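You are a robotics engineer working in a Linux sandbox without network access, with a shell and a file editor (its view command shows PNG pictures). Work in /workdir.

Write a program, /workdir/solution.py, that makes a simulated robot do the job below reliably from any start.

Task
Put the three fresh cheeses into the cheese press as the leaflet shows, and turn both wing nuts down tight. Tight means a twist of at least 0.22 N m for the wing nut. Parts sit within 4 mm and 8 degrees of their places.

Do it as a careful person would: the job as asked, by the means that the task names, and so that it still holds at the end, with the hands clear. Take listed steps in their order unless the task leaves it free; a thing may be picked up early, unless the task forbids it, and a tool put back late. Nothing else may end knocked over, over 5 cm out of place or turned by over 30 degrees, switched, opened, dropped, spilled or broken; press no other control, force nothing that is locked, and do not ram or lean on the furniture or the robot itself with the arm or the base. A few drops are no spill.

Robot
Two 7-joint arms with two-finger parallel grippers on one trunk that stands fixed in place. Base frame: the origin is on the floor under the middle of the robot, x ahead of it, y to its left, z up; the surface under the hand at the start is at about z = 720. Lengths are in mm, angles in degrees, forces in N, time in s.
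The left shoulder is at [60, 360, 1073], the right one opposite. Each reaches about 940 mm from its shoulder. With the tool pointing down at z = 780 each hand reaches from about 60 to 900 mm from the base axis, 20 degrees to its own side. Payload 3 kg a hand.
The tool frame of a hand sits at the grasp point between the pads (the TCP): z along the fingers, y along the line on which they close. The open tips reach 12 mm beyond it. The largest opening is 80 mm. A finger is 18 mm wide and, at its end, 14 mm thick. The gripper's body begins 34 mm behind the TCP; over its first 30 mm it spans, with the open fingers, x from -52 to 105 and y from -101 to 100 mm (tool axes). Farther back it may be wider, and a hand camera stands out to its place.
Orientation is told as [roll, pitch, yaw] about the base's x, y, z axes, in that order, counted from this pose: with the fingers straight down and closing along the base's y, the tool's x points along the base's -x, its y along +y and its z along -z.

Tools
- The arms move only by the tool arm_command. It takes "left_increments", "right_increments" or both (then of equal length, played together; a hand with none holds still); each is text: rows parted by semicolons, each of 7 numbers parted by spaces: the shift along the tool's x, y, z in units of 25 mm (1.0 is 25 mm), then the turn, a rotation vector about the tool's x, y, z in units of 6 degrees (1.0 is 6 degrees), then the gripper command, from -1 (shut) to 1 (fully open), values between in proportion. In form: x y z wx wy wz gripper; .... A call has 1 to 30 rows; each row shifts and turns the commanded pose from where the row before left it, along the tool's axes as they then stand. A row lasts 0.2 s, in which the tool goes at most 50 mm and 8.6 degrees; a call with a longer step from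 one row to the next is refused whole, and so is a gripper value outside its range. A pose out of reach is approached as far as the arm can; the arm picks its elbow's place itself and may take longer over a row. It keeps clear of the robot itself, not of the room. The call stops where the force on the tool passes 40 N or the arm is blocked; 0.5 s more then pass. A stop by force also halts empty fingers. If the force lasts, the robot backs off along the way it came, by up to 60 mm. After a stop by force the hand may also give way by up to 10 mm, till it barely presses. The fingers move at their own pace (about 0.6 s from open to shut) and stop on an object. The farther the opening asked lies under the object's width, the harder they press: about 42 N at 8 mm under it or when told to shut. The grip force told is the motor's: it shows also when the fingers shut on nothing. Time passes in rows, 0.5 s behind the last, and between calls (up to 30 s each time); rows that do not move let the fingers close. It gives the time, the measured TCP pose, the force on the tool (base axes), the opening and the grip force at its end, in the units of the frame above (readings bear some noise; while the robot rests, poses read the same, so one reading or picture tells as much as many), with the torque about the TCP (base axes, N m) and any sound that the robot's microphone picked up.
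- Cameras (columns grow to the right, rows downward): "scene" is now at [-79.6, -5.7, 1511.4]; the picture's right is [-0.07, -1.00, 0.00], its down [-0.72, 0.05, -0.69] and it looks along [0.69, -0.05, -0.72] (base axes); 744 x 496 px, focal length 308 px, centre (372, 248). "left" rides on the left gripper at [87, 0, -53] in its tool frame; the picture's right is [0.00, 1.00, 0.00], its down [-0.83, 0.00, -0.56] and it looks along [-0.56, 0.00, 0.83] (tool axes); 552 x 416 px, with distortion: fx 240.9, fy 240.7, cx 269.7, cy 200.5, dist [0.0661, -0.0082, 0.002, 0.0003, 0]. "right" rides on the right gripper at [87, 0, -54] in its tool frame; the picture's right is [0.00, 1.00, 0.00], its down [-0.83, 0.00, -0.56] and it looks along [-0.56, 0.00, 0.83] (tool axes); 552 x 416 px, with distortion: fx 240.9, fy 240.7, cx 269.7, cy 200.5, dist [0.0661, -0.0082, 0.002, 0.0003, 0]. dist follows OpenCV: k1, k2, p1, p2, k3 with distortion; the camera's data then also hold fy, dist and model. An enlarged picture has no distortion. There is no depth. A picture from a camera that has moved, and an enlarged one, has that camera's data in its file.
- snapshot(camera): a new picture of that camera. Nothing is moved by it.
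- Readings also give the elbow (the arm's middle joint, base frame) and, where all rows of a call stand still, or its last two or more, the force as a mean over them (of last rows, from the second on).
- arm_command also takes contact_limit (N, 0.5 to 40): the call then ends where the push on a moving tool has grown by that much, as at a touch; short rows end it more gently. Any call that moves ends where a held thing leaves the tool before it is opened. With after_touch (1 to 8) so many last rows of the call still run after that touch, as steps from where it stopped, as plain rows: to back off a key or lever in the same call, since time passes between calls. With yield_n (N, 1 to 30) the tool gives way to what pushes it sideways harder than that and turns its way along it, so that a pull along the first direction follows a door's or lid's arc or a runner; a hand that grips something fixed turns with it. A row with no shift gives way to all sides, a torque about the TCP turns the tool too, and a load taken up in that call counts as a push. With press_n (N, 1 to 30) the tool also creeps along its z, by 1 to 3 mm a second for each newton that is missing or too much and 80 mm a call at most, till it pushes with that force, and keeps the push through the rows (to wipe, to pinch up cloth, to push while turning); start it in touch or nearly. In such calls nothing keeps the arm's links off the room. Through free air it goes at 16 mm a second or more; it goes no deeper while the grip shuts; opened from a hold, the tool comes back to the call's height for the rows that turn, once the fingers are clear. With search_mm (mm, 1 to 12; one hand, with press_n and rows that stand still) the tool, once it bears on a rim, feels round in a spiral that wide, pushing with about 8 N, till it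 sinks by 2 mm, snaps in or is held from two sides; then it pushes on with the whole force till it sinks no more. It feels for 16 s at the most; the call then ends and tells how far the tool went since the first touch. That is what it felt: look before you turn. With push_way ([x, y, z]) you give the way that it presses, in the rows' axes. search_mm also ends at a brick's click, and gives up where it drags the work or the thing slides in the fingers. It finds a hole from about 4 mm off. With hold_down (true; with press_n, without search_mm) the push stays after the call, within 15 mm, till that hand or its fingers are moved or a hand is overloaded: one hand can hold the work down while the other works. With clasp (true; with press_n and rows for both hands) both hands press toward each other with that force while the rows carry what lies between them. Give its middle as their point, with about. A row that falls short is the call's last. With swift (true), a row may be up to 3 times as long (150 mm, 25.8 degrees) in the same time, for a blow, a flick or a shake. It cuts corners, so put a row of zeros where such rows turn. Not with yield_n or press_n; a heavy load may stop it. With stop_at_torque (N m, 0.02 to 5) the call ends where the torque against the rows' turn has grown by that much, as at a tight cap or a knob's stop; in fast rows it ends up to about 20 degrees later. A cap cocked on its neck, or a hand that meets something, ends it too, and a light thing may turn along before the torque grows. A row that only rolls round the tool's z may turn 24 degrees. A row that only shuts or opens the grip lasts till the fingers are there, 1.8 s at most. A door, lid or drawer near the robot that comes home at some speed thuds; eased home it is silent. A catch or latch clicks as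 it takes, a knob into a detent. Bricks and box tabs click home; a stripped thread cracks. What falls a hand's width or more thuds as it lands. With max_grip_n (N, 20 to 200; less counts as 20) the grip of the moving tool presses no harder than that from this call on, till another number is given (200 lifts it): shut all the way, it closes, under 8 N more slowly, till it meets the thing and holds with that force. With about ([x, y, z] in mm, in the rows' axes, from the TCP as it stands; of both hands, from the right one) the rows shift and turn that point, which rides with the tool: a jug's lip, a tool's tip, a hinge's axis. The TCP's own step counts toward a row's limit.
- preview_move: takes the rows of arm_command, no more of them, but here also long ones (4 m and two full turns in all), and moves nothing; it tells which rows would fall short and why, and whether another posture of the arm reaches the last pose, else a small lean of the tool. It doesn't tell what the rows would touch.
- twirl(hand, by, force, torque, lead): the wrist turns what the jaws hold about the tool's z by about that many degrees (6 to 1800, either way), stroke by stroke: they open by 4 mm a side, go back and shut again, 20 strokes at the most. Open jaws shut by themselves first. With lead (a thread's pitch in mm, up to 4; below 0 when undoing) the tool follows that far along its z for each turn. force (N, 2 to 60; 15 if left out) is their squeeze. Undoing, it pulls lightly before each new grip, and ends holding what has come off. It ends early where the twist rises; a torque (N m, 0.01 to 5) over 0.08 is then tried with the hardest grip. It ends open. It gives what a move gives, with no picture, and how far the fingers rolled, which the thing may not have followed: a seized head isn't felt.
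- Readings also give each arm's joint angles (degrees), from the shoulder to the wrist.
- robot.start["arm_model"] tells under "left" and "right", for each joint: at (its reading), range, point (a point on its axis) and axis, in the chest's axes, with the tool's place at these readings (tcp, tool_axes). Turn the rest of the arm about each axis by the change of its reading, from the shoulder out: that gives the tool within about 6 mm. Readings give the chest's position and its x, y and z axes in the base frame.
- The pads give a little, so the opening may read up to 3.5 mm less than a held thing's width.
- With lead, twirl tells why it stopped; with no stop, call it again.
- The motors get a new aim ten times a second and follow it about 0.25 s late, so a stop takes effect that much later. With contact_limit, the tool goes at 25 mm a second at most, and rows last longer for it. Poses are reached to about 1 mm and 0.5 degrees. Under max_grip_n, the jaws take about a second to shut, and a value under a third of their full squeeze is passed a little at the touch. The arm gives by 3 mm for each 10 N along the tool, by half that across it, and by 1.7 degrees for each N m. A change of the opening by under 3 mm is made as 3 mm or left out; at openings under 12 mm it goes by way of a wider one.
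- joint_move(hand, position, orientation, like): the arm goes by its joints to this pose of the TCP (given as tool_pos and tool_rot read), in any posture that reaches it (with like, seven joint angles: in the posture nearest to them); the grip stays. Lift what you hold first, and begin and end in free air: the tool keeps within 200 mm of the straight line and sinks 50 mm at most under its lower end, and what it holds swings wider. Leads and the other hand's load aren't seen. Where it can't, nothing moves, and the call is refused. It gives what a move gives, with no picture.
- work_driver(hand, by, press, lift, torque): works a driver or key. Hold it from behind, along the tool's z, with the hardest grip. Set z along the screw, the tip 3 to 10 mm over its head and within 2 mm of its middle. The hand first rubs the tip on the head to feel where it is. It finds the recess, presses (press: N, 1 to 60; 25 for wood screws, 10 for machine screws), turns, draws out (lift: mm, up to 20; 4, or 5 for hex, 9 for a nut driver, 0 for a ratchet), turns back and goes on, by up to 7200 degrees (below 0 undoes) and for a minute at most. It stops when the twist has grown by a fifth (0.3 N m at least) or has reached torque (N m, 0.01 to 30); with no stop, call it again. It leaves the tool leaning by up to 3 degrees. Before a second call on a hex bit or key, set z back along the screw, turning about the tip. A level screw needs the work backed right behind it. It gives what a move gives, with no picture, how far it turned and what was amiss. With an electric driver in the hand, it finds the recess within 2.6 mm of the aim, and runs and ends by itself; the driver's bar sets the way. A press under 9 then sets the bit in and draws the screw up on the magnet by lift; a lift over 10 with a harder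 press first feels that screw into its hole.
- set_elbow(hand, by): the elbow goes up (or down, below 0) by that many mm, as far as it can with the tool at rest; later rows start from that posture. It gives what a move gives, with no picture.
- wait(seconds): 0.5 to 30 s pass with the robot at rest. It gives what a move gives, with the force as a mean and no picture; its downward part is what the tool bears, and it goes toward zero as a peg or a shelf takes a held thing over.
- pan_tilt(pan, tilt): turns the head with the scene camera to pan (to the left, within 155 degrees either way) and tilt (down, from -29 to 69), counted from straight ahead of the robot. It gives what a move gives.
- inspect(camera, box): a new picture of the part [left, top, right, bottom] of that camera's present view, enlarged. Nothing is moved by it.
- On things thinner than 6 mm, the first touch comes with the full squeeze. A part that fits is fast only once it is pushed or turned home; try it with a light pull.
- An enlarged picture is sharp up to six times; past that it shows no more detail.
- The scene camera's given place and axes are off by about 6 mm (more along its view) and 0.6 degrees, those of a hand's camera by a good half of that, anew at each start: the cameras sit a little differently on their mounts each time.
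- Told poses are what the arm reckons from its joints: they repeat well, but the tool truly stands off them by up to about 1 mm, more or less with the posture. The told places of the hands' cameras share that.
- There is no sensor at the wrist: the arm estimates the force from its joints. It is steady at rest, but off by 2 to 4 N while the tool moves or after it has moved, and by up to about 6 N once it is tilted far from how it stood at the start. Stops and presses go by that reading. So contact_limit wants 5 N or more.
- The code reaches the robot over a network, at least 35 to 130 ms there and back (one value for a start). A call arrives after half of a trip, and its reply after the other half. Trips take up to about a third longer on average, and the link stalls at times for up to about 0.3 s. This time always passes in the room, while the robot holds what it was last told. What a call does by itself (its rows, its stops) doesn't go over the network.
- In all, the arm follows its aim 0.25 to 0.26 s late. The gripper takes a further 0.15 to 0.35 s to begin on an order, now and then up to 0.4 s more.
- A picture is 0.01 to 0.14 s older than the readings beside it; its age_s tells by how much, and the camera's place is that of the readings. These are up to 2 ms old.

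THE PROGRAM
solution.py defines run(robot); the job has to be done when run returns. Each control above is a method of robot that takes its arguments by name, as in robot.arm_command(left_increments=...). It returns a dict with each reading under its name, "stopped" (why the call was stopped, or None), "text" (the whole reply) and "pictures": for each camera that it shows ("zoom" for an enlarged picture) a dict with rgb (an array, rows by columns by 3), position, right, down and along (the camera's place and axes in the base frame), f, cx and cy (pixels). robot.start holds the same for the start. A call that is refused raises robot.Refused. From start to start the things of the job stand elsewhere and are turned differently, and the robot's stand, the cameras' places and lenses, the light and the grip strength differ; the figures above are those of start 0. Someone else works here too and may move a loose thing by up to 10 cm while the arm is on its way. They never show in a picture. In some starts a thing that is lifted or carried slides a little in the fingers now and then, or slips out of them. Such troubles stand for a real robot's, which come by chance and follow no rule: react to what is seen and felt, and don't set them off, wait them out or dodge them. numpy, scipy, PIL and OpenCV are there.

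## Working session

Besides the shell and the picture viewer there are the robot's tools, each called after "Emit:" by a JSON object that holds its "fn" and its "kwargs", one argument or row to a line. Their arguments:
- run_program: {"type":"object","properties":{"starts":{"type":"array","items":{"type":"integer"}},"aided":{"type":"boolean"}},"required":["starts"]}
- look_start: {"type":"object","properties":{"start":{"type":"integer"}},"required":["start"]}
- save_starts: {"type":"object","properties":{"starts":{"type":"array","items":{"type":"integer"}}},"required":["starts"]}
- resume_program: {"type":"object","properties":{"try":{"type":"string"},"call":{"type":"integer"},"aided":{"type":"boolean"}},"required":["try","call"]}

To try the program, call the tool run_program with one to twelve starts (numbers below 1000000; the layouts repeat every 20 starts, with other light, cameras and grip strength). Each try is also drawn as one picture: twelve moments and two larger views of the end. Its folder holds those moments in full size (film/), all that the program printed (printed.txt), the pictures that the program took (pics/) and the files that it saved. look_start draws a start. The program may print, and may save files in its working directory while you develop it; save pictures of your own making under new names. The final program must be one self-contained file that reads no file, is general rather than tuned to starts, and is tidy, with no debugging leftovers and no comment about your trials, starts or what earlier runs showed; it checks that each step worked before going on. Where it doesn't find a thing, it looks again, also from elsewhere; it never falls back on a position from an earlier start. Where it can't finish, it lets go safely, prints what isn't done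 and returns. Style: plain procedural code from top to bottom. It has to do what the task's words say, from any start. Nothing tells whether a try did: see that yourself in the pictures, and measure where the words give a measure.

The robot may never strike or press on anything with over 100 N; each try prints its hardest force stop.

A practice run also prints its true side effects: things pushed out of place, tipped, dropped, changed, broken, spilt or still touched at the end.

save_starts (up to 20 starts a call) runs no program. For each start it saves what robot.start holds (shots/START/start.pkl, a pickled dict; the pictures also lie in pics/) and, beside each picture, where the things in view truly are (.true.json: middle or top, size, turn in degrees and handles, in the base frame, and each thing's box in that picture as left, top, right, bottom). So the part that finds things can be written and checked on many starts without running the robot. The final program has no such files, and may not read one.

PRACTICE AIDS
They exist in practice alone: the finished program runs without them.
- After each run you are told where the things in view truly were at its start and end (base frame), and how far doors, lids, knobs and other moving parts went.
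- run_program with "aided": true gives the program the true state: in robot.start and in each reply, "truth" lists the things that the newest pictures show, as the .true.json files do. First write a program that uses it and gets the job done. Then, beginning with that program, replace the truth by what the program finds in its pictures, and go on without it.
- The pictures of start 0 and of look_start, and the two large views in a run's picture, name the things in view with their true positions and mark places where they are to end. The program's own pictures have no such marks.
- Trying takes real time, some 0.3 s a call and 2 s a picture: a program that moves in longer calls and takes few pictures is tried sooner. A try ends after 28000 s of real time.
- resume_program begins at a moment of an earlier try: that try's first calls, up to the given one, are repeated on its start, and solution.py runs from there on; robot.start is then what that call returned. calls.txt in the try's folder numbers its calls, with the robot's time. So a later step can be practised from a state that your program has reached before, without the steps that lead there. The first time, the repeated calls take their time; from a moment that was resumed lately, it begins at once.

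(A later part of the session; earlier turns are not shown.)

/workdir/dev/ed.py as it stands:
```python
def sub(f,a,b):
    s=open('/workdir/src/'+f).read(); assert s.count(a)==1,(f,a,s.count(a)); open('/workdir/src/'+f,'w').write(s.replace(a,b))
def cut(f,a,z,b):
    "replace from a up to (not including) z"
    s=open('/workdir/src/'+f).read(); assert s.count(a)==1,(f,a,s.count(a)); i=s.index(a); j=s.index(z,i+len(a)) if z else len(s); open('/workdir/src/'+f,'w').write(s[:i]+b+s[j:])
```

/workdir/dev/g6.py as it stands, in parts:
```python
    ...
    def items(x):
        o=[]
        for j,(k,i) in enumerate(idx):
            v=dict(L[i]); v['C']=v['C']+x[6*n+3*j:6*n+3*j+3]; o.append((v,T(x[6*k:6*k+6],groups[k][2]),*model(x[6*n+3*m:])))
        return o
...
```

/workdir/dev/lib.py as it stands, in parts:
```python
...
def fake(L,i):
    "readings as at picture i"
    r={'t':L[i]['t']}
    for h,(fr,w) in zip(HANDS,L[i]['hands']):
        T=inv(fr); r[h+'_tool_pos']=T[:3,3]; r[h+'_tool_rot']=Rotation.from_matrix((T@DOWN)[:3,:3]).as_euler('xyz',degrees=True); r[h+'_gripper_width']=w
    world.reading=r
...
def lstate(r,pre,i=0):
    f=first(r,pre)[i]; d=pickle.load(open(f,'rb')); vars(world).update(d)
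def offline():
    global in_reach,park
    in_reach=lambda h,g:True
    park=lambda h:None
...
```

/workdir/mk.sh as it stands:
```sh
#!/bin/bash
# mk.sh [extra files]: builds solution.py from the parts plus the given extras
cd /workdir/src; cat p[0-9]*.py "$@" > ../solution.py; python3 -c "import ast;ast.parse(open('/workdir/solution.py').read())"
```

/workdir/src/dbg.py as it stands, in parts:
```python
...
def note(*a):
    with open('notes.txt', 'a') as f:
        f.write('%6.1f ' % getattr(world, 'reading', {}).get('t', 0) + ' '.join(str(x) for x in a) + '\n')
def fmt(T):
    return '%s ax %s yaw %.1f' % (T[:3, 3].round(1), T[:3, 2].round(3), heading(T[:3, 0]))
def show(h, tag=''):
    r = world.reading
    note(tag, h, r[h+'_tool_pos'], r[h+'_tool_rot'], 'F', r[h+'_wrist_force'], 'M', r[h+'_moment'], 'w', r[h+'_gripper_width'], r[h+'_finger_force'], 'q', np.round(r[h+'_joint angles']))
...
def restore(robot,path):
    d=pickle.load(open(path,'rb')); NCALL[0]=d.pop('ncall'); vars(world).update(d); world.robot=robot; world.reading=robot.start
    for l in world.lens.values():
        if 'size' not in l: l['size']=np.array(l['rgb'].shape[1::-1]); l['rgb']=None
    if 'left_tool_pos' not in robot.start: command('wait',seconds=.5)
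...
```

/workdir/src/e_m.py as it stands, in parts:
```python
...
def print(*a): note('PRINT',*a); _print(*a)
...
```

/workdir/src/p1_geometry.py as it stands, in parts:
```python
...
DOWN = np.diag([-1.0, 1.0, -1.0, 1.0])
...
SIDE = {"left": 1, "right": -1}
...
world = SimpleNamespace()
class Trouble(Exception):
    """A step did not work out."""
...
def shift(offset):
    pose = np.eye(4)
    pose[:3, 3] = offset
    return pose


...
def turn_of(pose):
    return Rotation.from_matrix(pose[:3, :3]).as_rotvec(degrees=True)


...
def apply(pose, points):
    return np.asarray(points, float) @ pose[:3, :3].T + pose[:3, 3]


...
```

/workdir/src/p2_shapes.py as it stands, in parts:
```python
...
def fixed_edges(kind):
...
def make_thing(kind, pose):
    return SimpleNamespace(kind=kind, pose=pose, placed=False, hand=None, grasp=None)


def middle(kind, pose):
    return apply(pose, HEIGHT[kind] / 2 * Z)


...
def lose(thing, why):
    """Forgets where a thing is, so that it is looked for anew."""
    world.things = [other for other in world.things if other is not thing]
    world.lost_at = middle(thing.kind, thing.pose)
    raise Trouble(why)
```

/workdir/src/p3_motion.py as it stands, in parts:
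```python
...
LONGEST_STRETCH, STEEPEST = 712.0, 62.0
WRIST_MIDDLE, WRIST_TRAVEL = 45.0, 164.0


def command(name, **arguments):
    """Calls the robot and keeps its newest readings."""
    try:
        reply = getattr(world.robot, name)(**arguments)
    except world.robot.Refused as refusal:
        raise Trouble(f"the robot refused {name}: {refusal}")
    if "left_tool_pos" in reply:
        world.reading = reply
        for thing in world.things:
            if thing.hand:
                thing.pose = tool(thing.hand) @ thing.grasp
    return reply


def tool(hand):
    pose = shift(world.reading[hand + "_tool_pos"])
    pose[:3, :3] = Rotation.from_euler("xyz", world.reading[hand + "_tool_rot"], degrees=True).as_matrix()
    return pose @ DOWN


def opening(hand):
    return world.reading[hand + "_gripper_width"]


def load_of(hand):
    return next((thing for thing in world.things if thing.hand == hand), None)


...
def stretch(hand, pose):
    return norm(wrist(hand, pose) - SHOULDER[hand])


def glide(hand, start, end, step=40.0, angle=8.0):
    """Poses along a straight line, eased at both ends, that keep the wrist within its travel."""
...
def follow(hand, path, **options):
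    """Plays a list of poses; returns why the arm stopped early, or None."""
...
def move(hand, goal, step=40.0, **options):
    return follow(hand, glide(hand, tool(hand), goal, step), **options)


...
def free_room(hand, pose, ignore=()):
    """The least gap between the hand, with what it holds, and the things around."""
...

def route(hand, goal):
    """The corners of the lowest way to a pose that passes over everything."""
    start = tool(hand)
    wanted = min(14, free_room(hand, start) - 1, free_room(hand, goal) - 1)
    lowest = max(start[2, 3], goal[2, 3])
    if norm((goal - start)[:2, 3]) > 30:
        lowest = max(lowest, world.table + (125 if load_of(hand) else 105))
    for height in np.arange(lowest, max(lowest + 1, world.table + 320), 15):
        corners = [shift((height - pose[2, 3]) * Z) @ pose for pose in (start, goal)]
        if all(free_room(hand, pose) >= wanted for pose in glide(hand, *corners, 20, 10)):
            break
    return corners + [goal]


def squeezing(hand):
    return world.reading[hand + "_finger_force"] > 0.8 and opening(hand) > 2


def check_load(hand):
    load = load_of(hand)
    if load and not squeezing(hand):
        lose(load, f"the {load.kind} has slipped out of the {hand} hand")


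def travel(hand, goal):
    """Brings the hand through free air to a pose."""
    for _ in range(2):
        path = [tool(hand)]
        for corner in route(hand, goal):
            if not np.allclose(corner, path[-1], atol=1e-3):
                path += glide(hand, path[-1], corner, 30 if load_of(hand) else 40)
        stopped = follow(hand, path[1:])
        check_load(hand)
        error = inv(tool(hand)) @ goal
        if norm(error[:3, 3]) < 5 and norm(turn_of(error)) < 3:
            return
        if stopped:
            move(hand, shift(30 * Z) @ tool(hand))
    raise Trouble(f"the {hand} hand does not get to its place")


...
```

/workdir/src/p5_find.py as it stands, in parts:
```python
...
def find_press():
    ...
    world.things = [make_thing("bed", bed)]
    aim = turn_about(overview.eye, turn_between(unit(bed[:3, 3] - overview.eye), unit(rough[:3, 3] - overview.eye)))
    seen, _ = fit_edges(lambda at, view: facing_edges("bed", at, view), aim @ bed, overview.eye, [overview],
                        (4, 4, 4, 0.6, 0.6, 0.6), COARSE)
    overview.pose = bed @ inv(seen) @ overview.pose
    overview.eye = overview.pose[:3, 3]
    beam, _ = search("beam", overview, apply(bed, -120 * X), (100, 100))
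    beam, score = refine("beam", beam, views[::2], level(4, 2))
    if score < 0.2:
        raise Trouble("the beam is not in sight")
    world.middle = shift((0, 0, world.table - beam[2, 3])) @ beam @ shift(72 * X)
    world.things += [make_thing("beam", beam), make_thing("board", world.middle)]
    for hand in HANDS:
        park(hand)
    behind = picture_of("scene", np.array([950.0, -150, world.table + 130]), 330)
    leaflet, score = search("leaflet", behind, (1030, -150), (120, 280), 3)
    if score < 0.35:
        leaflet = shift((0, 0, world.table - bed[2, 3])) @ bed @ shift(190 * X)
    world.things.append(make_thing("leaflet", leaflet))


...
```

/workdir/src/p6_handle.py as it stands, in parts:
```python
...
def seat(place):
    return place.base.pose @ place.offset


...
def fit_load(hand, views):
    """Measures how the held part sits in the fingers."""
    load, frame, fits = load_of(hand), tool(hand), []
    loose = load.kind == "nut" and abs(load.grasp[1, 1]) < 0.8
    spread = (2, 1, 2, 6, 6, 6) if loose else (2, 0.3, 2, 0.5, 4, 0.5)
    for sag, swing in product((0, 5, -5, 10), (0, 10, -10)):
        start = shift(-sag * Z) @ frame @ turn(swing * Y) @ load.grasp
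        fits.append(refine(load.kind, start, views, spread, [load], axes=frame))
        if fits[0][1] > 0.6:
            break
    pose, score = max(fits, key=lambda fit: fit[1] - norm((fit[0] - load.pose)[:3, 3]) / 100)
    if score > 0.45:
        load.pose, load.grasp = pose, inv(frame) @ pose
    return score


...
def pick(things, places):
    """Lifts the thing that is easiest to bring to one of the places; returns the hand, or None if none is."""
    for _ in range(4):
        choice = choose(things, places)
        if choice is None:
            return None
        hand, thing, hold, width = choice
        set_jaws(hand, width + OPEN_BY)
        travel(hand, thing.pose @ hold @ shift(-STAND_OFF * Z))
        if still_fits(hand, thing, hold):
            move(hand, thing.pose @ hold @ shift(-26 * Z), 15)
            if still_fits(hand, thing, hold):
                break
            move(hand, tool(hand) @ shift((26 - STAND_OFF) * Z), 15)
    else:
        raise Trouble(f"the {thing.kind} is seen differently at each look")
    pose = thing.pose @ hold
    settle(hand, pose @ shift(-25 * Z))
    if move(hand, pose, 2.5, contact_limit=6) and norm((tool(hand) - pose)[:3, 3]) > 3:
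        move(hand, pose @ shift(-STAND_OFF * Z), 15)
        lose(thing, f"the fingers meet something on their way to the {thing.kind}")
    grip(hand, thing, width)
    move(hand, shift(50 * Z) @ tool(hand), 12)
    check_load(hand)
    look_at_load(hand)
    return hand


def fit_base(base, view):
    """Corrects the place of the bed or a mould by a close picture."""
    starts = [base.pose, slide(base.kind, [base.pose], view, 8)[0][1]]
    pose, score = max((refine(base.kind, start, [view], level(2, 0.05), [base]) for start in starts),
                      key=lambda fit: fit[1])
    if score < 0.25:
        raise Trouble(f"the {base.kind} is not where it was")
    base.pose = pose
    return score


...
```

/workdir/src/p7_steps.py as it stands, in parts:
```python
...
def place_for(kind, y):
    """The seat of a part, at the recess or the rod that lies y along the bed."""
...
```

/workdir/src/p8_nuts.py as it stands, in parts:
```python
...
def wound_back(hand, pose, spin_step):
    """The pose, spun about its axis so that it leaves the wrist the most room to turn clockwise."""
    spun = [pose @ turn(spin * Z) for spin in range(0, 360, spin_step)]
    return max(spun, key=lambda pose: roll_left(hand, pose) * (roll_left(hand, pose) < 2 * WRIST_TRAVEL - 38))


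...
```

Emit:
{"fn": "run_program", "kwargs": {
  "starts": [55],
  "aided": true
}}

```text
start 55: the program ran to its end; ended at 39 s after 15 calls; force stops 0; side effects: none; picture: runs/035_start55/film.png
truly, at the start (base frame, mm): press bed middle [778.0, 6.0, 802.0], turned -90.0 degrees; cheese mould middle [637.0, 212.0, 761.0], turned -66.0 degrees; fresh cheese middle [581.0, -208.0, 746.0], turned -84.0 degrees; wooden follower middle [778.0, 221.0, 751.0], turned -90.0 degrees; cheese mould middle [671.0, 329.0, 761.0], turned -145.0 degrees; fresh cheese middle [643.0, -290.0, 752.0], turned -156.0 degrees; wooden follower middle [818.0, 301.0, 751.0], turned -108.0 degrees; cheese mould middle [644.0, 457.0, 756.0], turned -116.0 degrees; fresh cheese middle [624.0, -407.0, 752.0], turned -50.0 degrees; wooden follower middle [779.0, 417.0, 751.0], turned -157.0 degrees; press beam middle [656.0, 6.0, 751.0], turned -90.0 degrees; wing nut middle [731.0, -373.0, 739.0], turned -126.0 degrees; wing nut middle [832.0, -202.0, 739.0], turned -53.0 degrees; draining board middle [728.0, 6.0, 731.0], turned -90.0 degrees
truly, at the end (base frame, mm): press bed middle [778.0, 6.0, 802.0], turned -90.0 degrees; cheese mould middle [637.0, 212.0, 761.0], turned -66.0 degrees; fresh cheese middle [581.0, -208.0, 746.0], turned -84.0 degrees; wooden follower middle [778.0, 221.0, 751.0], turned -90.0 degrees; cheese mould middle [671.0, 329.0, 761.0], turned -145.0 degrees; fresh cheese middle [643.0, -290.0, 752.0], turned -156.0 degrees; wooden follower middle [818.0, 301.0, 751.0], turned -108.0 degrees; cheese mould middle [644.0, 457.0, 756.0], turned -116.0 degrees; fresh cheese middle [624.0, -407.0, 752.0], turned -50.0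 degrees; wooden follower middle [779.0, 417.0, 751.0], turned -157.0 degrees; press beam middle [656.0, 6.0, 751.0], turned -90.0 degrees; wing nut middle [731.0, -373.0, 739.0], turned -126.0 degrees; wing nut middle [832.0, -202.0, 739.0], turned -53.0 degrees; draining board middle [728.0, 6.0, 731.0], turned -90.0 degrees; cheese press leaflet middle [1005.0, -66.0, 853.0], turned -100.0 degrees; wrapped cheese middle [595.0, -670.0, 740.0], turned -94.0 degrees
```

```bash
cd /workdir; cut -c1-330 runs/035_start55/notes.txt
```

```text
  10.3    rows [20] None 
  10.3 ok p260
  10.3 p260 right [786.3, -171.6, 983.2] [-0.1, 21.9, 120.5] F [-0.2, 0.1, -0.5] M [-0.07, -0.01, 0.03] w 80.0 0.0 q [ 21.  39.  -3.  76. -22.  62. -91.]
  12.6    rows [8] None 
  12.6 ok p261
  12.6 p261 right [782.8, -383.2, 982.8] [-0.2, 22.0, 119.8] F [0.2, 0.5, -0.9] M [-0.04, 0.07, -0.07] w 80.0 0.0 q [   6.   31.   -6.   92.  -22.   49. -105.]
  14.6    rows [7] None 
  14.6 ok p262
  14.6 p262 right [604.6, -382.2, 982.5] [0.2, 22.3, 120.0] F [1.4, 1.2, -0.6] M [-0.12, 0.16, 0.01] w 80.0 0.1 q [  8.   3.  -7. 132. -32.  38. -95.]
  17.5    rows [11] None 
  17.5 ok p263
  17.5 p263 right [754.5, -124.6, 997.3] [-4.0, -10.8, 78.5] F [-1.2, 0.4, 0.2] M [-0.15, -0.13, -0.05] w 80.0 0.0 q [ 16.  32.   2.  86.   8.  53. -65.]
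  21.5    rows [17] None 
  21.5 ok p264
  21.5 p264 right [729.7, -42.4, 999.2] [-4.2, -10.5, -20.6] F [0.7, -1.4, -0.2] M [0.17, -0.04, 0.02] w 80.0 0.2 q [ 42.  38. -20.  77.   2.  62.  47.]
  25.4    rows [16] None 
  25.4 ok park
  25.4 park right [432.9, -502.1, 1018.6] [-0.1, -0.1, 0.5] F [-0.4, 0.7, -0.6] M [-0.06, -0.05, -0.14] w 80.0 0.0 q [ 22. -29. -42. 149. -23.  56.  -3.]
  26.3    rows [2] None 
  26.3 ok park
  26.3 park right [430.9, -500.0, 1021.0] [-0.1, 0.0, 0.0] F [2.2, 0.3, -1.6] M [-0.06, 0.16, -0.15] w 80.0 0.2 q [ 21. -30. -41. 150. -24.  56.  -2.]
  31.3    rows [22] None 
  31.3 ok a
  31.3 a left [617.2, 0.1, 900.3] [0.0, -0.1, -129.6] F [-0.9, 0.0, -1.0] M [0.09, -0.04, 0.17] w 80.0 0.0 q [ 24.  32.  10. 100.  -7.  49. -93.]
  37.7    rows [28] None 
  37.7 ok b
  37.7 b left [776.0, 45.7, 904.7] [0.1, 0.2, 74.6] F [-1.5, -0.3, -0.6] M [0.1, -0.05, 0.1] w 80.0 0.1 q [ 36.  58. -23.  56.  21.  70.  90.]
  38.7    rows [2] None 
  38.7 ok b
  38.7 b left [775.2, 44.7, 904.6] [-0.1, -0.2, 74.6] F [-0.8, 1.4, -2.2] M [-0.09, 0.07, 0.04] w 80.0 0.1 q [ 37.  58. -24.  56.  21.  69.  90.]
```

```bash
cd /workdir; cat runs/035_start55/calls.txt; ls runs/034_start55/pics | head -5; ls runs/034_start55/pics | wc -l; diff <(sed -n '/^def route/,/^def park/p' runs/034_start55/solution.py) <(sed -n '/^def route/,/^def park/p' src/p3_motion.py); awk '$1>=1036 && $1<=1056' runs/034_start55/calls.txt;  awk '$1>=1095 && $1<=1106' runs/034_start55/calls.txt
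```

```text
1 0.1 s snapshot
2 0.1 s snapshot
3 0.2 s snapshot
4 2.3 s arm_command
5 5.7 s arm_command
6 10.3 s arm_command
7 12.6 s arm_command
8 14.6 s arm_command
9 17.5 s arm_command
10 21.5 s arm_command
11 25.4 s arm_command
12 26.3 s arm_command
13 31.3 s arm_command
14 37.7 s arm_command
15 38.7 s arm_command
000_left.json
000_left.png
000_right.json
000_right.png
000_scene.json
678
1036 1530.0 s inspect
1037 1530.1 s preview_move
1038 1532.5 s arm_command
1039 1532.6 s inspect
1040 1532.7 s preview_move
1041 1534.7 s arm_command
1042 1534.7 s inspect
1043 1545.3 s preview_move
1044 1548.2 s arm_command
1045 1548.2 s inspect
1046 1548.3 s preview_move
1047 1552.3 s arm_command
1048 1552.4 s inspect
1049 1560.9 s arm_command
1050 1561.7 s arm_command
1051 1562.8 s arm_command
1052 1567.4 s arm_command
1053 1569.3 s arm_command
1054 1569.4 s preview_move
1055 1573.7 s arm_command
1056 1573.8 s inspect
1095 1626.7 s arm_command
1096 1626.8 s inspect
1097 1626.9 s preview_move
1098 1630.9 s arm_command
1099 1631.0 s inspect
1100 1641.2 s arm_command
1101 1642.0 s arm_command
1102 1643.1 s arm_command
1103 1647.1 s arm_command
1104 1648.2 s arm_command
1105 1648.3 s preview_move
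1106 1652.7 s arm_command
```

```bash
cd /workdir; cat > src/e_t.py <<'E'
def run(robot):
    restore(robot,'/workdir/runs/034_start50/recover_1_708.pkl')
    global command
    c0=command
    def command(name,**a):
        r=c0(name,**a)
        if name=='arm_command':
            n=[v.count(';')+1 for k,v in a.items() if 'incre' in k]
            note('   rows',n,r['stopped'],r['text'].split('head pan')[-1][20:600].replace('\n',' | ')); show('left')
        return r
    show('left','begin')
    nut=load_of('left'); nut.pose=tool('left')@nut.grasp; place=place_for('nut',128.)
    pose=wound_back('left',seat(place)@inv(nut.grasp),10); g=shift((place.entry+9)*Z)@pose
    note(fmt(g))
    for i in range(2):
        try:
            travel('left',g); note('ok')
        except Trouble as t:
            note('FAIL',fmt(g),fmt(tool('left'))); note(world.reading['text'][-700:])
E
./mk.sh dbg.py e_t.py
```

```text
(no output)
```

Emit:
{"fn": "resume_program", "kwargs": {
  "try": "034_start50",
  "call": 704,
  "aided": true
}}

```text
start 50: the program ran to its end; ended at 1028 s after 5 calls; force stops 0; side effects: press nut is still touched; picture: runs/036_start50/film.png
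truly, at the start (base frame, mm): press bed middle [816.0, -109.0, 802.0], turned -92.0 degrees; cheese mould middle [779.0, 199.0, 761.0], turned 3.0 degrees; fresh cheese middle [754.0, -328.0, 752.0], turned -89.0 degrees; wooden follower middle [693.0, 200.0, 751.0], turned -7.0 degrees; cheese mould middle [910.0, 147.0, 756.0], turned 178.0 degrees; fresh cheese middle [745.0, -417.0, 752.0], turned -172.0 degrees; wooden follower middle [908.0, 293.0, 747.0], turned 21.0 degrees; cheese mould middle [721.0, 316.0, 761.0], turned 26.0 degrees; fresh cheese middle [665.0, -461.0, 752.0], turned 169.0 degrees; wooden follower middle [639.0, 122.0, 746.0], turned -4.0 degrees; press beam middle [694.0, -105.0, 751.0], turned -92.0 degrees; wing nut middle [674.0, -549.0, 729.0], turned -46.0 degrees; wing nut middle [849.0, -306.0, 739.0], turned -40.0 degrees; draining board middle [766.0, -107.0, 731.0], turned -92.0 degrees
truly, at the end (base frame, mm): press bed middle [788.0, -82.0, 802.0], turned -83.0 degrees; cheese mould middle [781.0, -5.0, 787.0], turned 5.0 degrees; fresh cheese middle [788.0, -83.0, 780.0], turned -62.0 degrees; wooden follower middle [781.0, -5.0, 821.0], turned 2.0 degrees; cheese mould middle [789.0, -82.0, 787.0], turned -121.0 degrees; wooden follower middle [789.0, -83.0, 821.0], turned 23.0 degrees; cheese mould middle [797.0, -159.0, 787.0], turned -74.0 degrees; wooden follower middle [797.0, -159.0, 821.0], turned 45.0 degrees; press beam middle [789.0, -82.0, 851.0], turned -83.0 degrees; wing nut middle [803.0, -209.0, 872.0], turned -66.0 degrees; wing nut middle [738.0, 42.0, 894.0], turned -135.0 degrees; draining board middle [763.0, -106.0, 731.0], turned -92.0 degrees; cheese press leaflet middle [1081.0, -206.0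, 853.0], turned -82.0 degrees; wrapped cheese middle [645.0, -770.0, 740.0], turned -94.0 degrees
```

```bash
cd /workdir; cut -c1-900 runs/036_start50/notes.txt; cat runs/036_start50/calls.txt | tail -8
```

```text
1018.7 begin left [618.5, 0.1, 784.6] [-0.6, -0.3, -129.5] F [3.4, -1.4, -2.5] M [0.29, 0.17, -0.08] w 16.2 31.7 q [ 162.  -74. -114.   93.  -74.   67.  -61.]
1018.7 [775.4  45.3 897.5] ax [-0.  0. -1.] yaw -105.5
1024.2    rows [30] None 
1024.2  left [725.2, 31.7, 897.2] [-0.1, -0.3, 9.2] F [2.0, -2.8, -0.7] M [0.38, 0.09, -0.02] w 16.2 32.1 q [164. -85. -92.  72. -85.  90.  64.]
1025.0    rows [2] None 
1025.0  left [725.5, 32.1, 897.4] [0.0, 0.0, 10.5] F [1.2, -0.8, -1.6] M [0.21, 0.06, -0.09] w 16.2 31.8 q [164. -85. -92.  71. -85.  90.  65.]
1026.2    rows [11] None 
1026.2  left [728.7, 34.8, 897.9] [0.0, 0.0, 14.3] F [1.2, -1.9, -1.1] M [0.31, -0.08, -0.02] w 16.2 32.1 q [164. -85. -92.  70. -85.  90.  68.]
1026.2 FAIL [775.4  45.3 897.5] ax [-0.  0. -1.] yaw -105.5 [728.7  34.8 897.9] ax [ 0.  0. -1.] yaw -165.7
1026.2 1.9, 70.4, -84.6, 89.9, 68.4]
left_elbow: [386.0, 369.0, 1098.1]
left hand out of reach, approached as far as the arm can: row 3 (row 3: joint 1 at its end (1 is at the shoulder); short by 4.0 mm and 5.0 degrees)
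right_tool_pos: [429.1, -499.8, 1019.9]
right_tool_rot: [0.0, 0.0, -0.2]
right_wrist_force: [1.5, -0.3, -0.3]
right_moment: [0.04, 0.28, 0.1]
right_gripper_width: 47.8
right_finger_force: 0.1
right_joint angles: [48.3, -53.0, -63.3, 146.8, -48.5, 72.2, 17.5]
right_elbow: [-37.9, -581.1, 1293.2]
left joints allow a turn about the tool's z of: [270.0, -50.0]
chest position: [-0.2, 0.0, 1073.2]
chest axes: [[1.0, 0.0, 0.0], [0.0, 1.0, 0.0], [0.0, 0.0, 1.0]]
head pan, tilt: [-7.0, 43.4]
1027.2    rows [10] None 
1027.2  left [732.2, 38.2, 897.5] [-0.1, -0.2, 18.4] F [2.5, -3.0, -3.4] M [0.52, 0.13, -0.13] w 16.2 31.9 q [164. -85. -92.  70. -85.  90.  72.]
1028.4    rows [10] None 
1028.4  left [735.3, 40.8, 896.9] [-0.1, -0.2, 22.1] F [0.6, -2.8, -1.6] M [0.45, 0.0, -0.1] w 16.2 31.9 q [164. -85. -92.  70. -84.  90.  75.]
1028.4 FAIL [775.4  45.3 897.5] ax [-0.  0. -1.] yaw -105.5 [735.3  40.8 896.9] ax [ 0. -0. -1.] yaw -157.9
1028.4 .4, 69.5, -84.4, 89.5, 75.2]
left_elbow: [385.0, 368.9, 1098.1]
left hand out of reach, approached as far as the arm can: row 3 (row 3: joint 1 at its end (1 is at the shoulder); short by 4.0 mm and 5.0 degrees)
right_tool_pos: [429.1, -499.8, 1019.9]
right_tool_rot: [0.0, 0.0, -0.2]
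right_wrist_force: [1.3, -0.3, -0.3]
right_moment: [0.08, 0.27, 0.09]
right_gripper_width: 47.8
right_finger_force: 0.0
right_joint angles: [48.3, -53.0, -63.3, 146.8, -48.5, 72.2, 17.5]
right_elbow: [-37.9, -581.1, 1293.2]
left joints allow a turn about the tool's z of: [280.0, -40.0]
chest position: [-0.2, 0.0, 1073.2]
chest axes: [[1.0, 0.0, 0.0], [0.0, 1.0, 0.0], [0.0, 0.0, 1.0]]
head pan, tilt: [-7.0, 43.4]
702 1015.6 s arm_command
703 1016.9 s wait
704 1018.7 s arm_command
705 1024.2 s arm_command
706 1025.0 s arm_command
707 1026.2 s arm_command
708 1027.2 s arm_command
709 1028.4 s arm_command
```

```bash
cd /workdir/dev; cat > ed1.py <<'E'
from ed import *
sub('p3_motion.py','''WRIST_MIDDLE, WRIST_TRAVEL = 45.0, 164.0
''','''WRIST_MIDDLE, WRIST_TRAVEL = 45.0, 164.0
RESTING_JOINTS = [-21, -30, 0, 150, 0, 60, -21]
''')
sub('p3_motion.py','''            if thing.hand:
                thing.pose = tool(thing.hand) @ thing.grasp
''','''            if thing.hand and (squeezing(thing.hand) or reply["stopped"]):
                thing.pose = tool(thing.hand) @ thing.grasp
''')
sub('p3_motion.py','''def load_of(hand):''','''def squeezing(hand):
    return world.reading[hand + "_finger_force"] > 0.8 and opening(hand) > 2


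def load_of(hand):''')
cut('p3_motion.py','def route(hand, goal):',None,'''def route(hand, goal):
    """The corners of the lowest level way to a pose that passes over everything."""
    start = tool(hand)
    wanted = min(14, free_room(hand, start) - 1, free_room(hand, goal) - 1)
    lowest = max(start[2, 3], goal[2, 3], world.table + 105 * (norm((goal - start)[:2, 3]) > 30))
    for height in np.arange(lowest, max(lowest + 1, world.table + 320), 15):
        corners = [shift((height - pose[2, 3]) * Z) @ pose for pose in (start, goal)]
        if all(free_room(hand, pose) >= wanted for pose in glide(hand, *corners, 20, 10)):
            break
    return corners + [goal]


def height_for(hand, pose, room):
    """The least height at which the hand, turned as in a pose, has this much room."""
    height = world.table + 20
    while height < world.table + 320:
        lacking = room - free_room(hand, shift((height - pose[2, 3]) * Z) @ pose)
        if lacking <= 0:
            break
        height += max(lacking, 4)
    return height


def low_route(hand, goal):
    """The corners of a way that carries a load low: it bends around tall things, and rises only where it must."""
    start = tool(hand)
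    straight = [start] + glide(hand, start, goal, 18, 5)
    count, steps = len(straight), np.arange(len(straight))
    rooms = np.minimum(free_room(hand, start) + 6 * steps, free_room(hand, goal) + 6 * steps[::-1]).clip(None, 19) - 1
    ways = []
    for aside in (0, -45, -90, -135, 45) if count > 6 else (0,):
        poses = [shift(aside * min(1, 3 * min(step, count - 1 - step) / count) * world.middle[:3, 0]) @ pose
                 for step, pose in enumerate(straight)]
        heights = np.array([height_for(hand, pose, room) for pose, room in zip(poses, rooms)])
        heights[[0, -1]] = np.maximum(heights[[0, -1]], (start[2, 3], goal[2, 3]))
        heights = np.maximum(np.maximum(heights, heights[np.r_[0, steps[:-1]]]), heights[np.r_[steps[1:], -1]])
        heights = (heights[:, None] - 25 * np.abs(steps[:, None] - steps)).max(0)
        poses = [shift((height - pose[2, 3]) * Z) @ pose for pose, height in zip(poses, heights)]
        nearest = min(apply(inv(world.middle), pose[:3, 3])[0] for pose in poses)
        if not aside or nearest > -110 and max(stretch(hand, pose) for pose in poses[1:-1]) < LONGEST_STRETCH:
            ways.append((np.mean((heights - world.table) ** 2) * (1 + abs(aside) / 500), poses))
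    return min(ways, key=lambda way: way[0])[1] + [goal]


def check_load(hand):
    load = load_of(hand)
    if load and not squeezing(hand):
        lose(load, f"the {load.kind} has slipped out of the {hand} hand")


def go_towards(hand, goal):
    """Takes the hand through free air towards a pose; returns whether it has arrived."""
    path = [tool(hand)]
    for corner in (low_route if load_of(hand) else route)(hand, goal):
        if not np.allclose(corner, path[-1], atol=1e-3):
            path += glide(hand, path[-1], corner, 34 if load_of(hand) else 40)
    stopped = follow(hand, path[1:])
    check_load(hand)
    if stopped:
        move(hand, shift(30 * Z) @ tool(hand))
    error = inv(tool(hand)) @ goal
    return norm(error[:3, 3]) < 5 and norm(turn_of(error)) < 3


def travel(hand, goal):
    if not (go_towards(hand, goal) or go_towards(hand, goal)):
        raise Trouble(f"the {hand} hand does not get to its place")


def park(hand):
    """Takes the hand out of the way, and undoes the twist that the arm gathers as it works."""
    goal = shift((430, 500 * SIDE[hand], 1020)) @ DOWN
    if norm((goal - tool(hand))[:3, 3]) > 15:
        go_towards(hand, goal)
        if np.abs(np.subtract(world.reading[hand + "_joint angles"], RESTING_JOINTS)).max() > 20:
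            move(hand, shift(max(0, (goal - tool(hand))[2, 3]) * Z) @ tool(hand))
            command("joint_move", hand=hand, position=goal[:3, 3].tolist(), orientation=[0, 0, 0], like=RESTING_JOINTS)
''')
sub('p6_handle.py','''    move(hand, shift(50 * Z) @ tool(hand), 12)
    check_load(hand)''','''    move(hand, shift(25 * Z) @ tool(hand), 8)
    check_load(hand)''')
sub('p6_handle.py','''    if score < 0.25:
        raise Trouble(f"the {base.kind} is not where it was")
    base.pose = pose
''','''    if score < 0.2:
        raise Trouble(f"the {base.kind} is not where it was")
    if score > 0.45:
        base.pose = pose
''')
sub('p6_handle.py','product((0, 5, -5, 10), (0, 10, -10))','product((0, 5, -5, 10, 16, 22), (0, 10, -10))')
E
python3 ed1.py; grep -n "fit_base" /workdir/runs/03[2-4]*/notes.txt | awk '{print $4,$5}' | sort | uniq -c | awk '{print $2,$3,$1}' | tr '\n' ';'; grep -n -B6 -A12 "fit_base mould 0.36 d \[-2" /workdir/runs/034_start44/notes.txt | cut -c1-170
```

```text
0.75 d 1;bed 0.47 1;bed 0.52 1;bed 0.53 2;bed 0.54 2;bed 0.55 1;bed 0.56 4;bed 0.57 1;bed 0.60 1;bed 0.61 1;bed 0.62 4;bed 0.63 2;bed 0.64 4;bed 0.65 4;bed 0.66 6;bed 0.67 2;bed 0.68 5;bed 0.69 1;bed 0.70 1;bed 0.71 5;bed 0.72 4;bed 0.73 2;bed 0.74 1;bed 0.77 1;bed 0.78 1;bed 0.79 1;mould 0.31 1;mould 0.34 1;mould 0.36 2;mould 0.51 1;mould 0.53 2;mould 0.56 1;mould 0.59 2;mould 0.60 5;mould 0.61 2;mould 0.63 4;mould 0.64 1;mould 0.67 2;mould 0.68 4;mould 0.69 3;mould 0.71 3;mould 0.72 5;mould 0.73 2;mould 0.74 13;mould 0.75 10;mould 0.76 7;mould 0.77 7;mould 0.78 11;mould 0.79 4;mould 0.80 4;mould 0.81 4;mould 0.82 4;mould 0.83 4;mould 0.84 3;135- 534.2 choose ->('mould', 0) left follower at [898. 153. 727.] lean 15 hold [ 0.  0. 35.] 55 w 24 sw 2,-40 roll -120 cpu 55
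136- 542.5 examine follower #90 0.79 d [-0.2 -0.6  0.4] [-0.2 -0.1  0.1] ERR [ 1.2 -0.3  1.4] tilt 14.9/15
137- 544.2 examine follower #91 0.68 d [-0.1  0.  -0.1] [-0.2  1.6  0.1] ERR [ 1.6 -0.1  1.1] tilt 16.5/15
138- 555.7 grip 23.0 31.8
139- 557.5 fit_load #92 0.76 d [0.3 0.4 0.5] [ 0.1 -1.6 -0. ] ERR [ 1.1 -0.4  1.1] tilt 14.9/15
140- 561.8 fit_load #93 0.73 d [ 2.   0.4 -0.2] [ 1.  -3.6  0. ] ERR [1.7 0.6 1.1] tilt 3.8/0
141: 561.8 fit_base mould 0.36 d [-2.   0.1  0. ] [-0. -0.  0.] ERR [-1.7 -0.6 -0. ] tilt 0.0/0
142- 565.6 fit_load #94 0.76 d [-2.3 -0.6 -0.6] [-0.7  3.6 -0. ] ERR [0.7 0.  1. ] tilt 3.4/4
143- 565.6 fit_base mould 0.36 d [-0.6 -1.3  0. ] [ 0. -0.  0.] ERR [-2.3 -1.8 -0. ] tilt 0.0/0
144- 569.2 fit_load #95 0.74 d [-0.1  0.2  0.1] [-0.1  0.   0. ] ERR [0.5 0.4 0.7] tilt 0.5/1
145- 569.2 fit_base mould 0.31 d [ 0.6 -0.4  0. ] [ 0.  0. -0.] ERR [-1.7 -2.3 -0. ] tilt 0.0/0
146- 572.7 line_up sw 8,-53 roll -95
147- 574.8   STOP arm_command stopped in row 7 (left hand): the force on the tool changed by as much as was asked; the commanded pose now li
148- 574.8 fit_load #96 0.74 d [ 0.3  0.2 -0.1] [-0.1  0.   0. ] ERR [0.5 0.9 0.7] tilt 0.3/0
149- 577.2 fit_load #97 0.77 d [-0.1 -0.1  0.3] [0.2 0.  0. ] ERR [0.8 0.2 0.9] tilt 0.6/1
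150- 577.2 PRINT put the middle follower in: the mould is not where it was
151- 577.2 SAVE recover_1_415 call 415
152- 577.2 real 668
153- 582.0 fit_load #98 0.76 d [-0.4 -0.1 -0.1] [-0.1 -0.   0. ] ERR [0.9 0.6 0.7] tilt 11.8/12
```

```bash
cd /workdir/dev; export OMP_NUM_THREADS=1; cat > u12.py <<'E'
exec(open('/workdir/dev/lib.py').read())
import time
offline()
for run in sys.argv[1:]:
  L=load(run)
  # consecutive pictures with a load: after lift and at hover
  for i in range(len(L)-1):
    a,b=L[i],L[i+1]
    ha=[t for t in a['things'] if t[3]]; hb=[t for t in b['things'] if t[3]]
    if ha and hb and norm((ha[0][1]-hb[0][1])[:2,3])>60:
        lstate(run,'put_in',0)
        world.things=[]
        for k,pose,pl,h in a['things']:
            t=make_thing(k,pose.copy()); t.placed=pl; t.hand=h; world.things.append(t)
        hand=ha[0][3]; fake(L,i+1); goal=tool(hand); fake(L,i)
        ld=load_of(hand); ld.grasp=inv(tool(hand))@ld.pose
        world.reading[hand+'_tool_pos']=tool(hand)[:3,3]-25*Z
        t0=time.time(); r=low_route(hand,goal); dt=time.time()-t0
        path=[tool(hand)]
        for c in r:
            if not np.allclose(c,path[-1],atol=1e-3): path+=glide(hand,path[-1],c,34)
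        fine=[p for x,y in zip(path,path[1:]) for p in glide(hand,x,y,6,2)]
        foot=[round(apply(p@ld.grasp,fixed_edges(ld.kind)[:,:3])[:,2].min()-world.table) for p in r]
        print(ld.kind,hand,'%.1fs'%dt,'rows',len(path),'room %.0f %.0f min %.0f'%(free_room(hand,path[0]),free_room(hand,goal),min(free_room(hand,p) for p in fine)),'foot',foot,'x',[round(apply(inv(world.middle),p[:3,3])[0]) for p in r[::3]])
E
python3 u12.py '034*start55' '034*start50'
```

```text
beam right 0.3s rows 12 room 24 8 min 8 foot [60, 85, 92, 92, 94, 94, 93, 92, 67, 8] x [-73, -104, -142, -161]
mould left 1.0s rows 27 room 29 10 min 10 foot [39, 63, 88, 95, 95, 95, 95, 95, 95, 95, 95, 95, 93, 68, 58, 62, 71, 77, 77, 77, 64, 64, 64, 64, 64, 61, 55] x [-60, -64, -65, -65, -52, -38, -15, 14, 43]
mould left 1.0s rows 31 room 29 11 min 11 foot [29, 29, 30, 32, 32, 32, 32, 32, 32, 32, 51, 76, 82, 84, 84, 90, 115, 141, 166, 172, 173, 173, 175, 176, 177, 170, 53] x [-87, -73, -56, -38, -21, -4, 13, 30, 47]
mould left 0.7s rows 18 room 23 14 min 14 foot [40, 40, 32, 32, 32, 38, 44, 44, 62, 87, 112, 115, 115, 115, 115, 56] x [-18, -59, -80, -64, 5, 48]
cheese right 0.9s rows 25 room 25 7 min 7 foot [34, 34, 32, 57, 71, 72, 72, 74, 75, 75, 75, 75, 69, 76, 101, 101, 117, 142, 167, 172, 172, 172, 148, 105] x [-103, -103, -98, -86, -64, -38, 1, 41]
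cheese right 1.0s rows 26 room 26 10 min 10 foot [38, 38, 38, 48, 55, 55, 55, 54, 34, 35, 38, 44, 44, 66, 91, 91, 91, 110, 119, 120, 120, 120, 120, 120, 117, 108] x [-83, -85, -84, -80, -63, -46, -16, 17, 47]
cheese left 1.2s rows 37 room 24 9 min 9 foot [25, 28, 31, 33, 33, 35, 35, 35, 34, 37, 41, 42, 43, 44, 43, 43, 42, 42, 42, 58, 82, 94, 102, 105, 107, 110, 112, 113, 113, 113, 114, 117, 119, 120, 121, 116, 107] x [-165, -149, -130, -111, -92, -73, -54, -35, -16, 3, 22, 41, 51]
follower left 1.1s rows 29 room 29 11 min 11 foot [39, 52, 77, 102, 101, 101, 76, 51, 56, 62, 62, 62, 61, 54, 43, 43, 65, 90, 115, 119, 120, 120, 120, 118, 109] x [90, 35, -21, -60, -65, -70, -24, 22, 53]
follower left 1.2s rows 25 room 28 11 min 11 foot [38, 38, 32, 48, 48, 48, 32, 32, 32, 32, 32, 32, 32, 32, 37, 59, 73, 82, 103, 118, 120, 120, 120, 118, 109] x [48, -3, -53, -86, -85, -85, -34, 17, 51]
beam right 0.1s rows 9 room 24 8 min 8 foot [45, 45, 44, 44, 44, 40, 25, 13, 8] x [-72, -110, -156]
mould left 0.4s rows 16 room 29 12 min 12 foot [39, 39, 32, 43, 68, 73, 73, 73, 72, 73, 74, 74, 74, 66, 41, 22] x [-60, -83, -95, -89, -57, -36]
mould right 0.7s rows 20 room 13 13 min 13 foot [39, 39, 61, 63, 63, 63, 57, 44, 44, 44, 44, 51, 64, 64, 64, 64, 64, 64, 64, 55] x [-36, -68, -98, -90, -73, -18, 35]
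mould left 0.6s rows 21 room 28 10 min 10 foot [41, 66, 70, 70, 70, 61, 74, 99, 124, 149, 174, 174, 174, 169, 53] x [3, -53, -82, -67, -7]
mould left 1.1s rows 21 room 27 13 min 13 foot [27, 34, 44, 54, 79, 103, 128, 153, 157, 161, 161, 161, 157, 132, 120, 119, 111, 86, 64, 52, 23] x [140, 114, 82, 50, 18, -14, -46]
mould right 0.5s rows 14 room 23 11 min 11 foot [39, 39, 32, 32, 32, 48, 61, 64, 64, 64, 64, 64, 62, 53] x [-73, -82, -70, -29, 24]
cheese right 0.9s rows 23 room 26 9 min 9 foot [38, 38, 34, 34, 34, 34, 34, 34, 45, 51, 53, 69, 94, 100, 113, 138, 160, 168, 168, 168, 143, 107] x [-89, -92, -91, -77, -57, -24, 15, 38]
cheese right 1.1s rows 27 room 26 8 min 8 foot [38, 50, 70, 74, 74, 74, 71, 62, 38, 34, 34, 40, 43, 44, 44, 44, 43, 55, 80, 105, 115, 119, 120, 120, 120, 115, 106] x [-10, -39, -68, -93, -90, -88, -68, -34, 0]
cheese right 0.8s rows 18 room 26 9 min 9 foot [36, 36, 34, 34, 34, 34, 39, 44, 44, 69, 94, 102, 110, 120, 120, 120, 116, 107] x [-3, -46, -83, -77, -44, 9]
follower right 0.9s rows 23 room 20 12 min 12 foot [34, 38, 48, 74, 85, 90, 93, 96, 105, 111, 114, 114, 114, 117, 117, 119, 119, 120, 120, 120, 119, 110] x [-137, -114, -87, -60, -32, -5, 23, 37]
follower left 0.6s rows 18 room 27 12 min 12 foot [37, 37, 32, 32, 32, 32, 47, 73, 98, 123, 148, 173, 174, 173, 173, 167, 110] x [-84, -91, -90, -69, -28, 14]
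follower left 1.0s rows 26 room 28 13 min 13 foot [28, 28, 22, 23, 24, 26, 27, 28, 28, 48, 64, 75, 89, 108, 110, 118, 132, 140, 141, 141, 142, 142, 138, 120, 119, 111] x [131, 119, 106, 92, 79, 65, 52, 38, 27]
beam right 0.5s rows 14 room 24 19 min 19 foot [24, 29, 40, 65, 79, 91, 93, 93, 93, 113, 124, 138, 138, 136] x [-162, -127, -84, -42, -7]
nut right 0.5s rows 33 room 19 12 min 12 foot [32, 32, 32, 32, 32, 32, 32, 32, 32, 32, 32, 32, 32, 34, 34, 34, 32, 32, 32, 32, 31, 31, 31, 27, 22, 22, 18, 18, 18, 18, 17, 12] x [-71, -78, -86, -94, -102, -110, -118, -126, -135, -143, -149]
nut right 1.2s rows 32 room 25 9 min 9 foot [25, 27, 27, 29, 29, 54, 79, 104, 109, 111, 113, 113, 113, 113, 113, 113, 112, 113, 117, 126, 140, 151, 152, 158, 158, 166, 171, 176, 176, 176, 172, 163] x [-153, -136, -116, -95, -75, -54, -34, -13, 7, 28, 45]
nut right 0.8s rows 27 room 13 7 min 7 foot [119, 144, 168, 171, 185, 185, 185, 185, 183, 173, 152, 128, 103, 78, 53, 32, 32, 32, 32, 31, 31, 12, 7] x [96, 65, 28, -8, -45, -81, -118, -148]
nut left 0.3s rows 19 room 24 8 min 8 foot [25, 25, 18, 18, 18, 18, 18, 18, 18, 18, 18, 18, 18, 18, 18, 18, 18, 13, 8] x [-151, -151, -151, -151, -151, -151, -151]
nut right 0.2s rows 13 room 23 6 min 6 foot [23, 23, 18, 18, 18, 18, 18, 18, 18, 18, 17, 11, 6] x [-165, -164, -163, -161, -161]
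nut left 1.2s rows 36 room 24 8 min 8 foot [25, 27, 29, 29, 29, 37, 62, 69, 69, 69, 68, 66, 62, 41, 44, 69, 94, 96, 99, 104, 104, 113, 117, 142, 151, 157, 157, 159, 166, 170, 175, 176, 176, 176, 170, 162] x [-151, -139, -125, -110, -96, -82, -68, -53, -39, -25, -11, 4]
```

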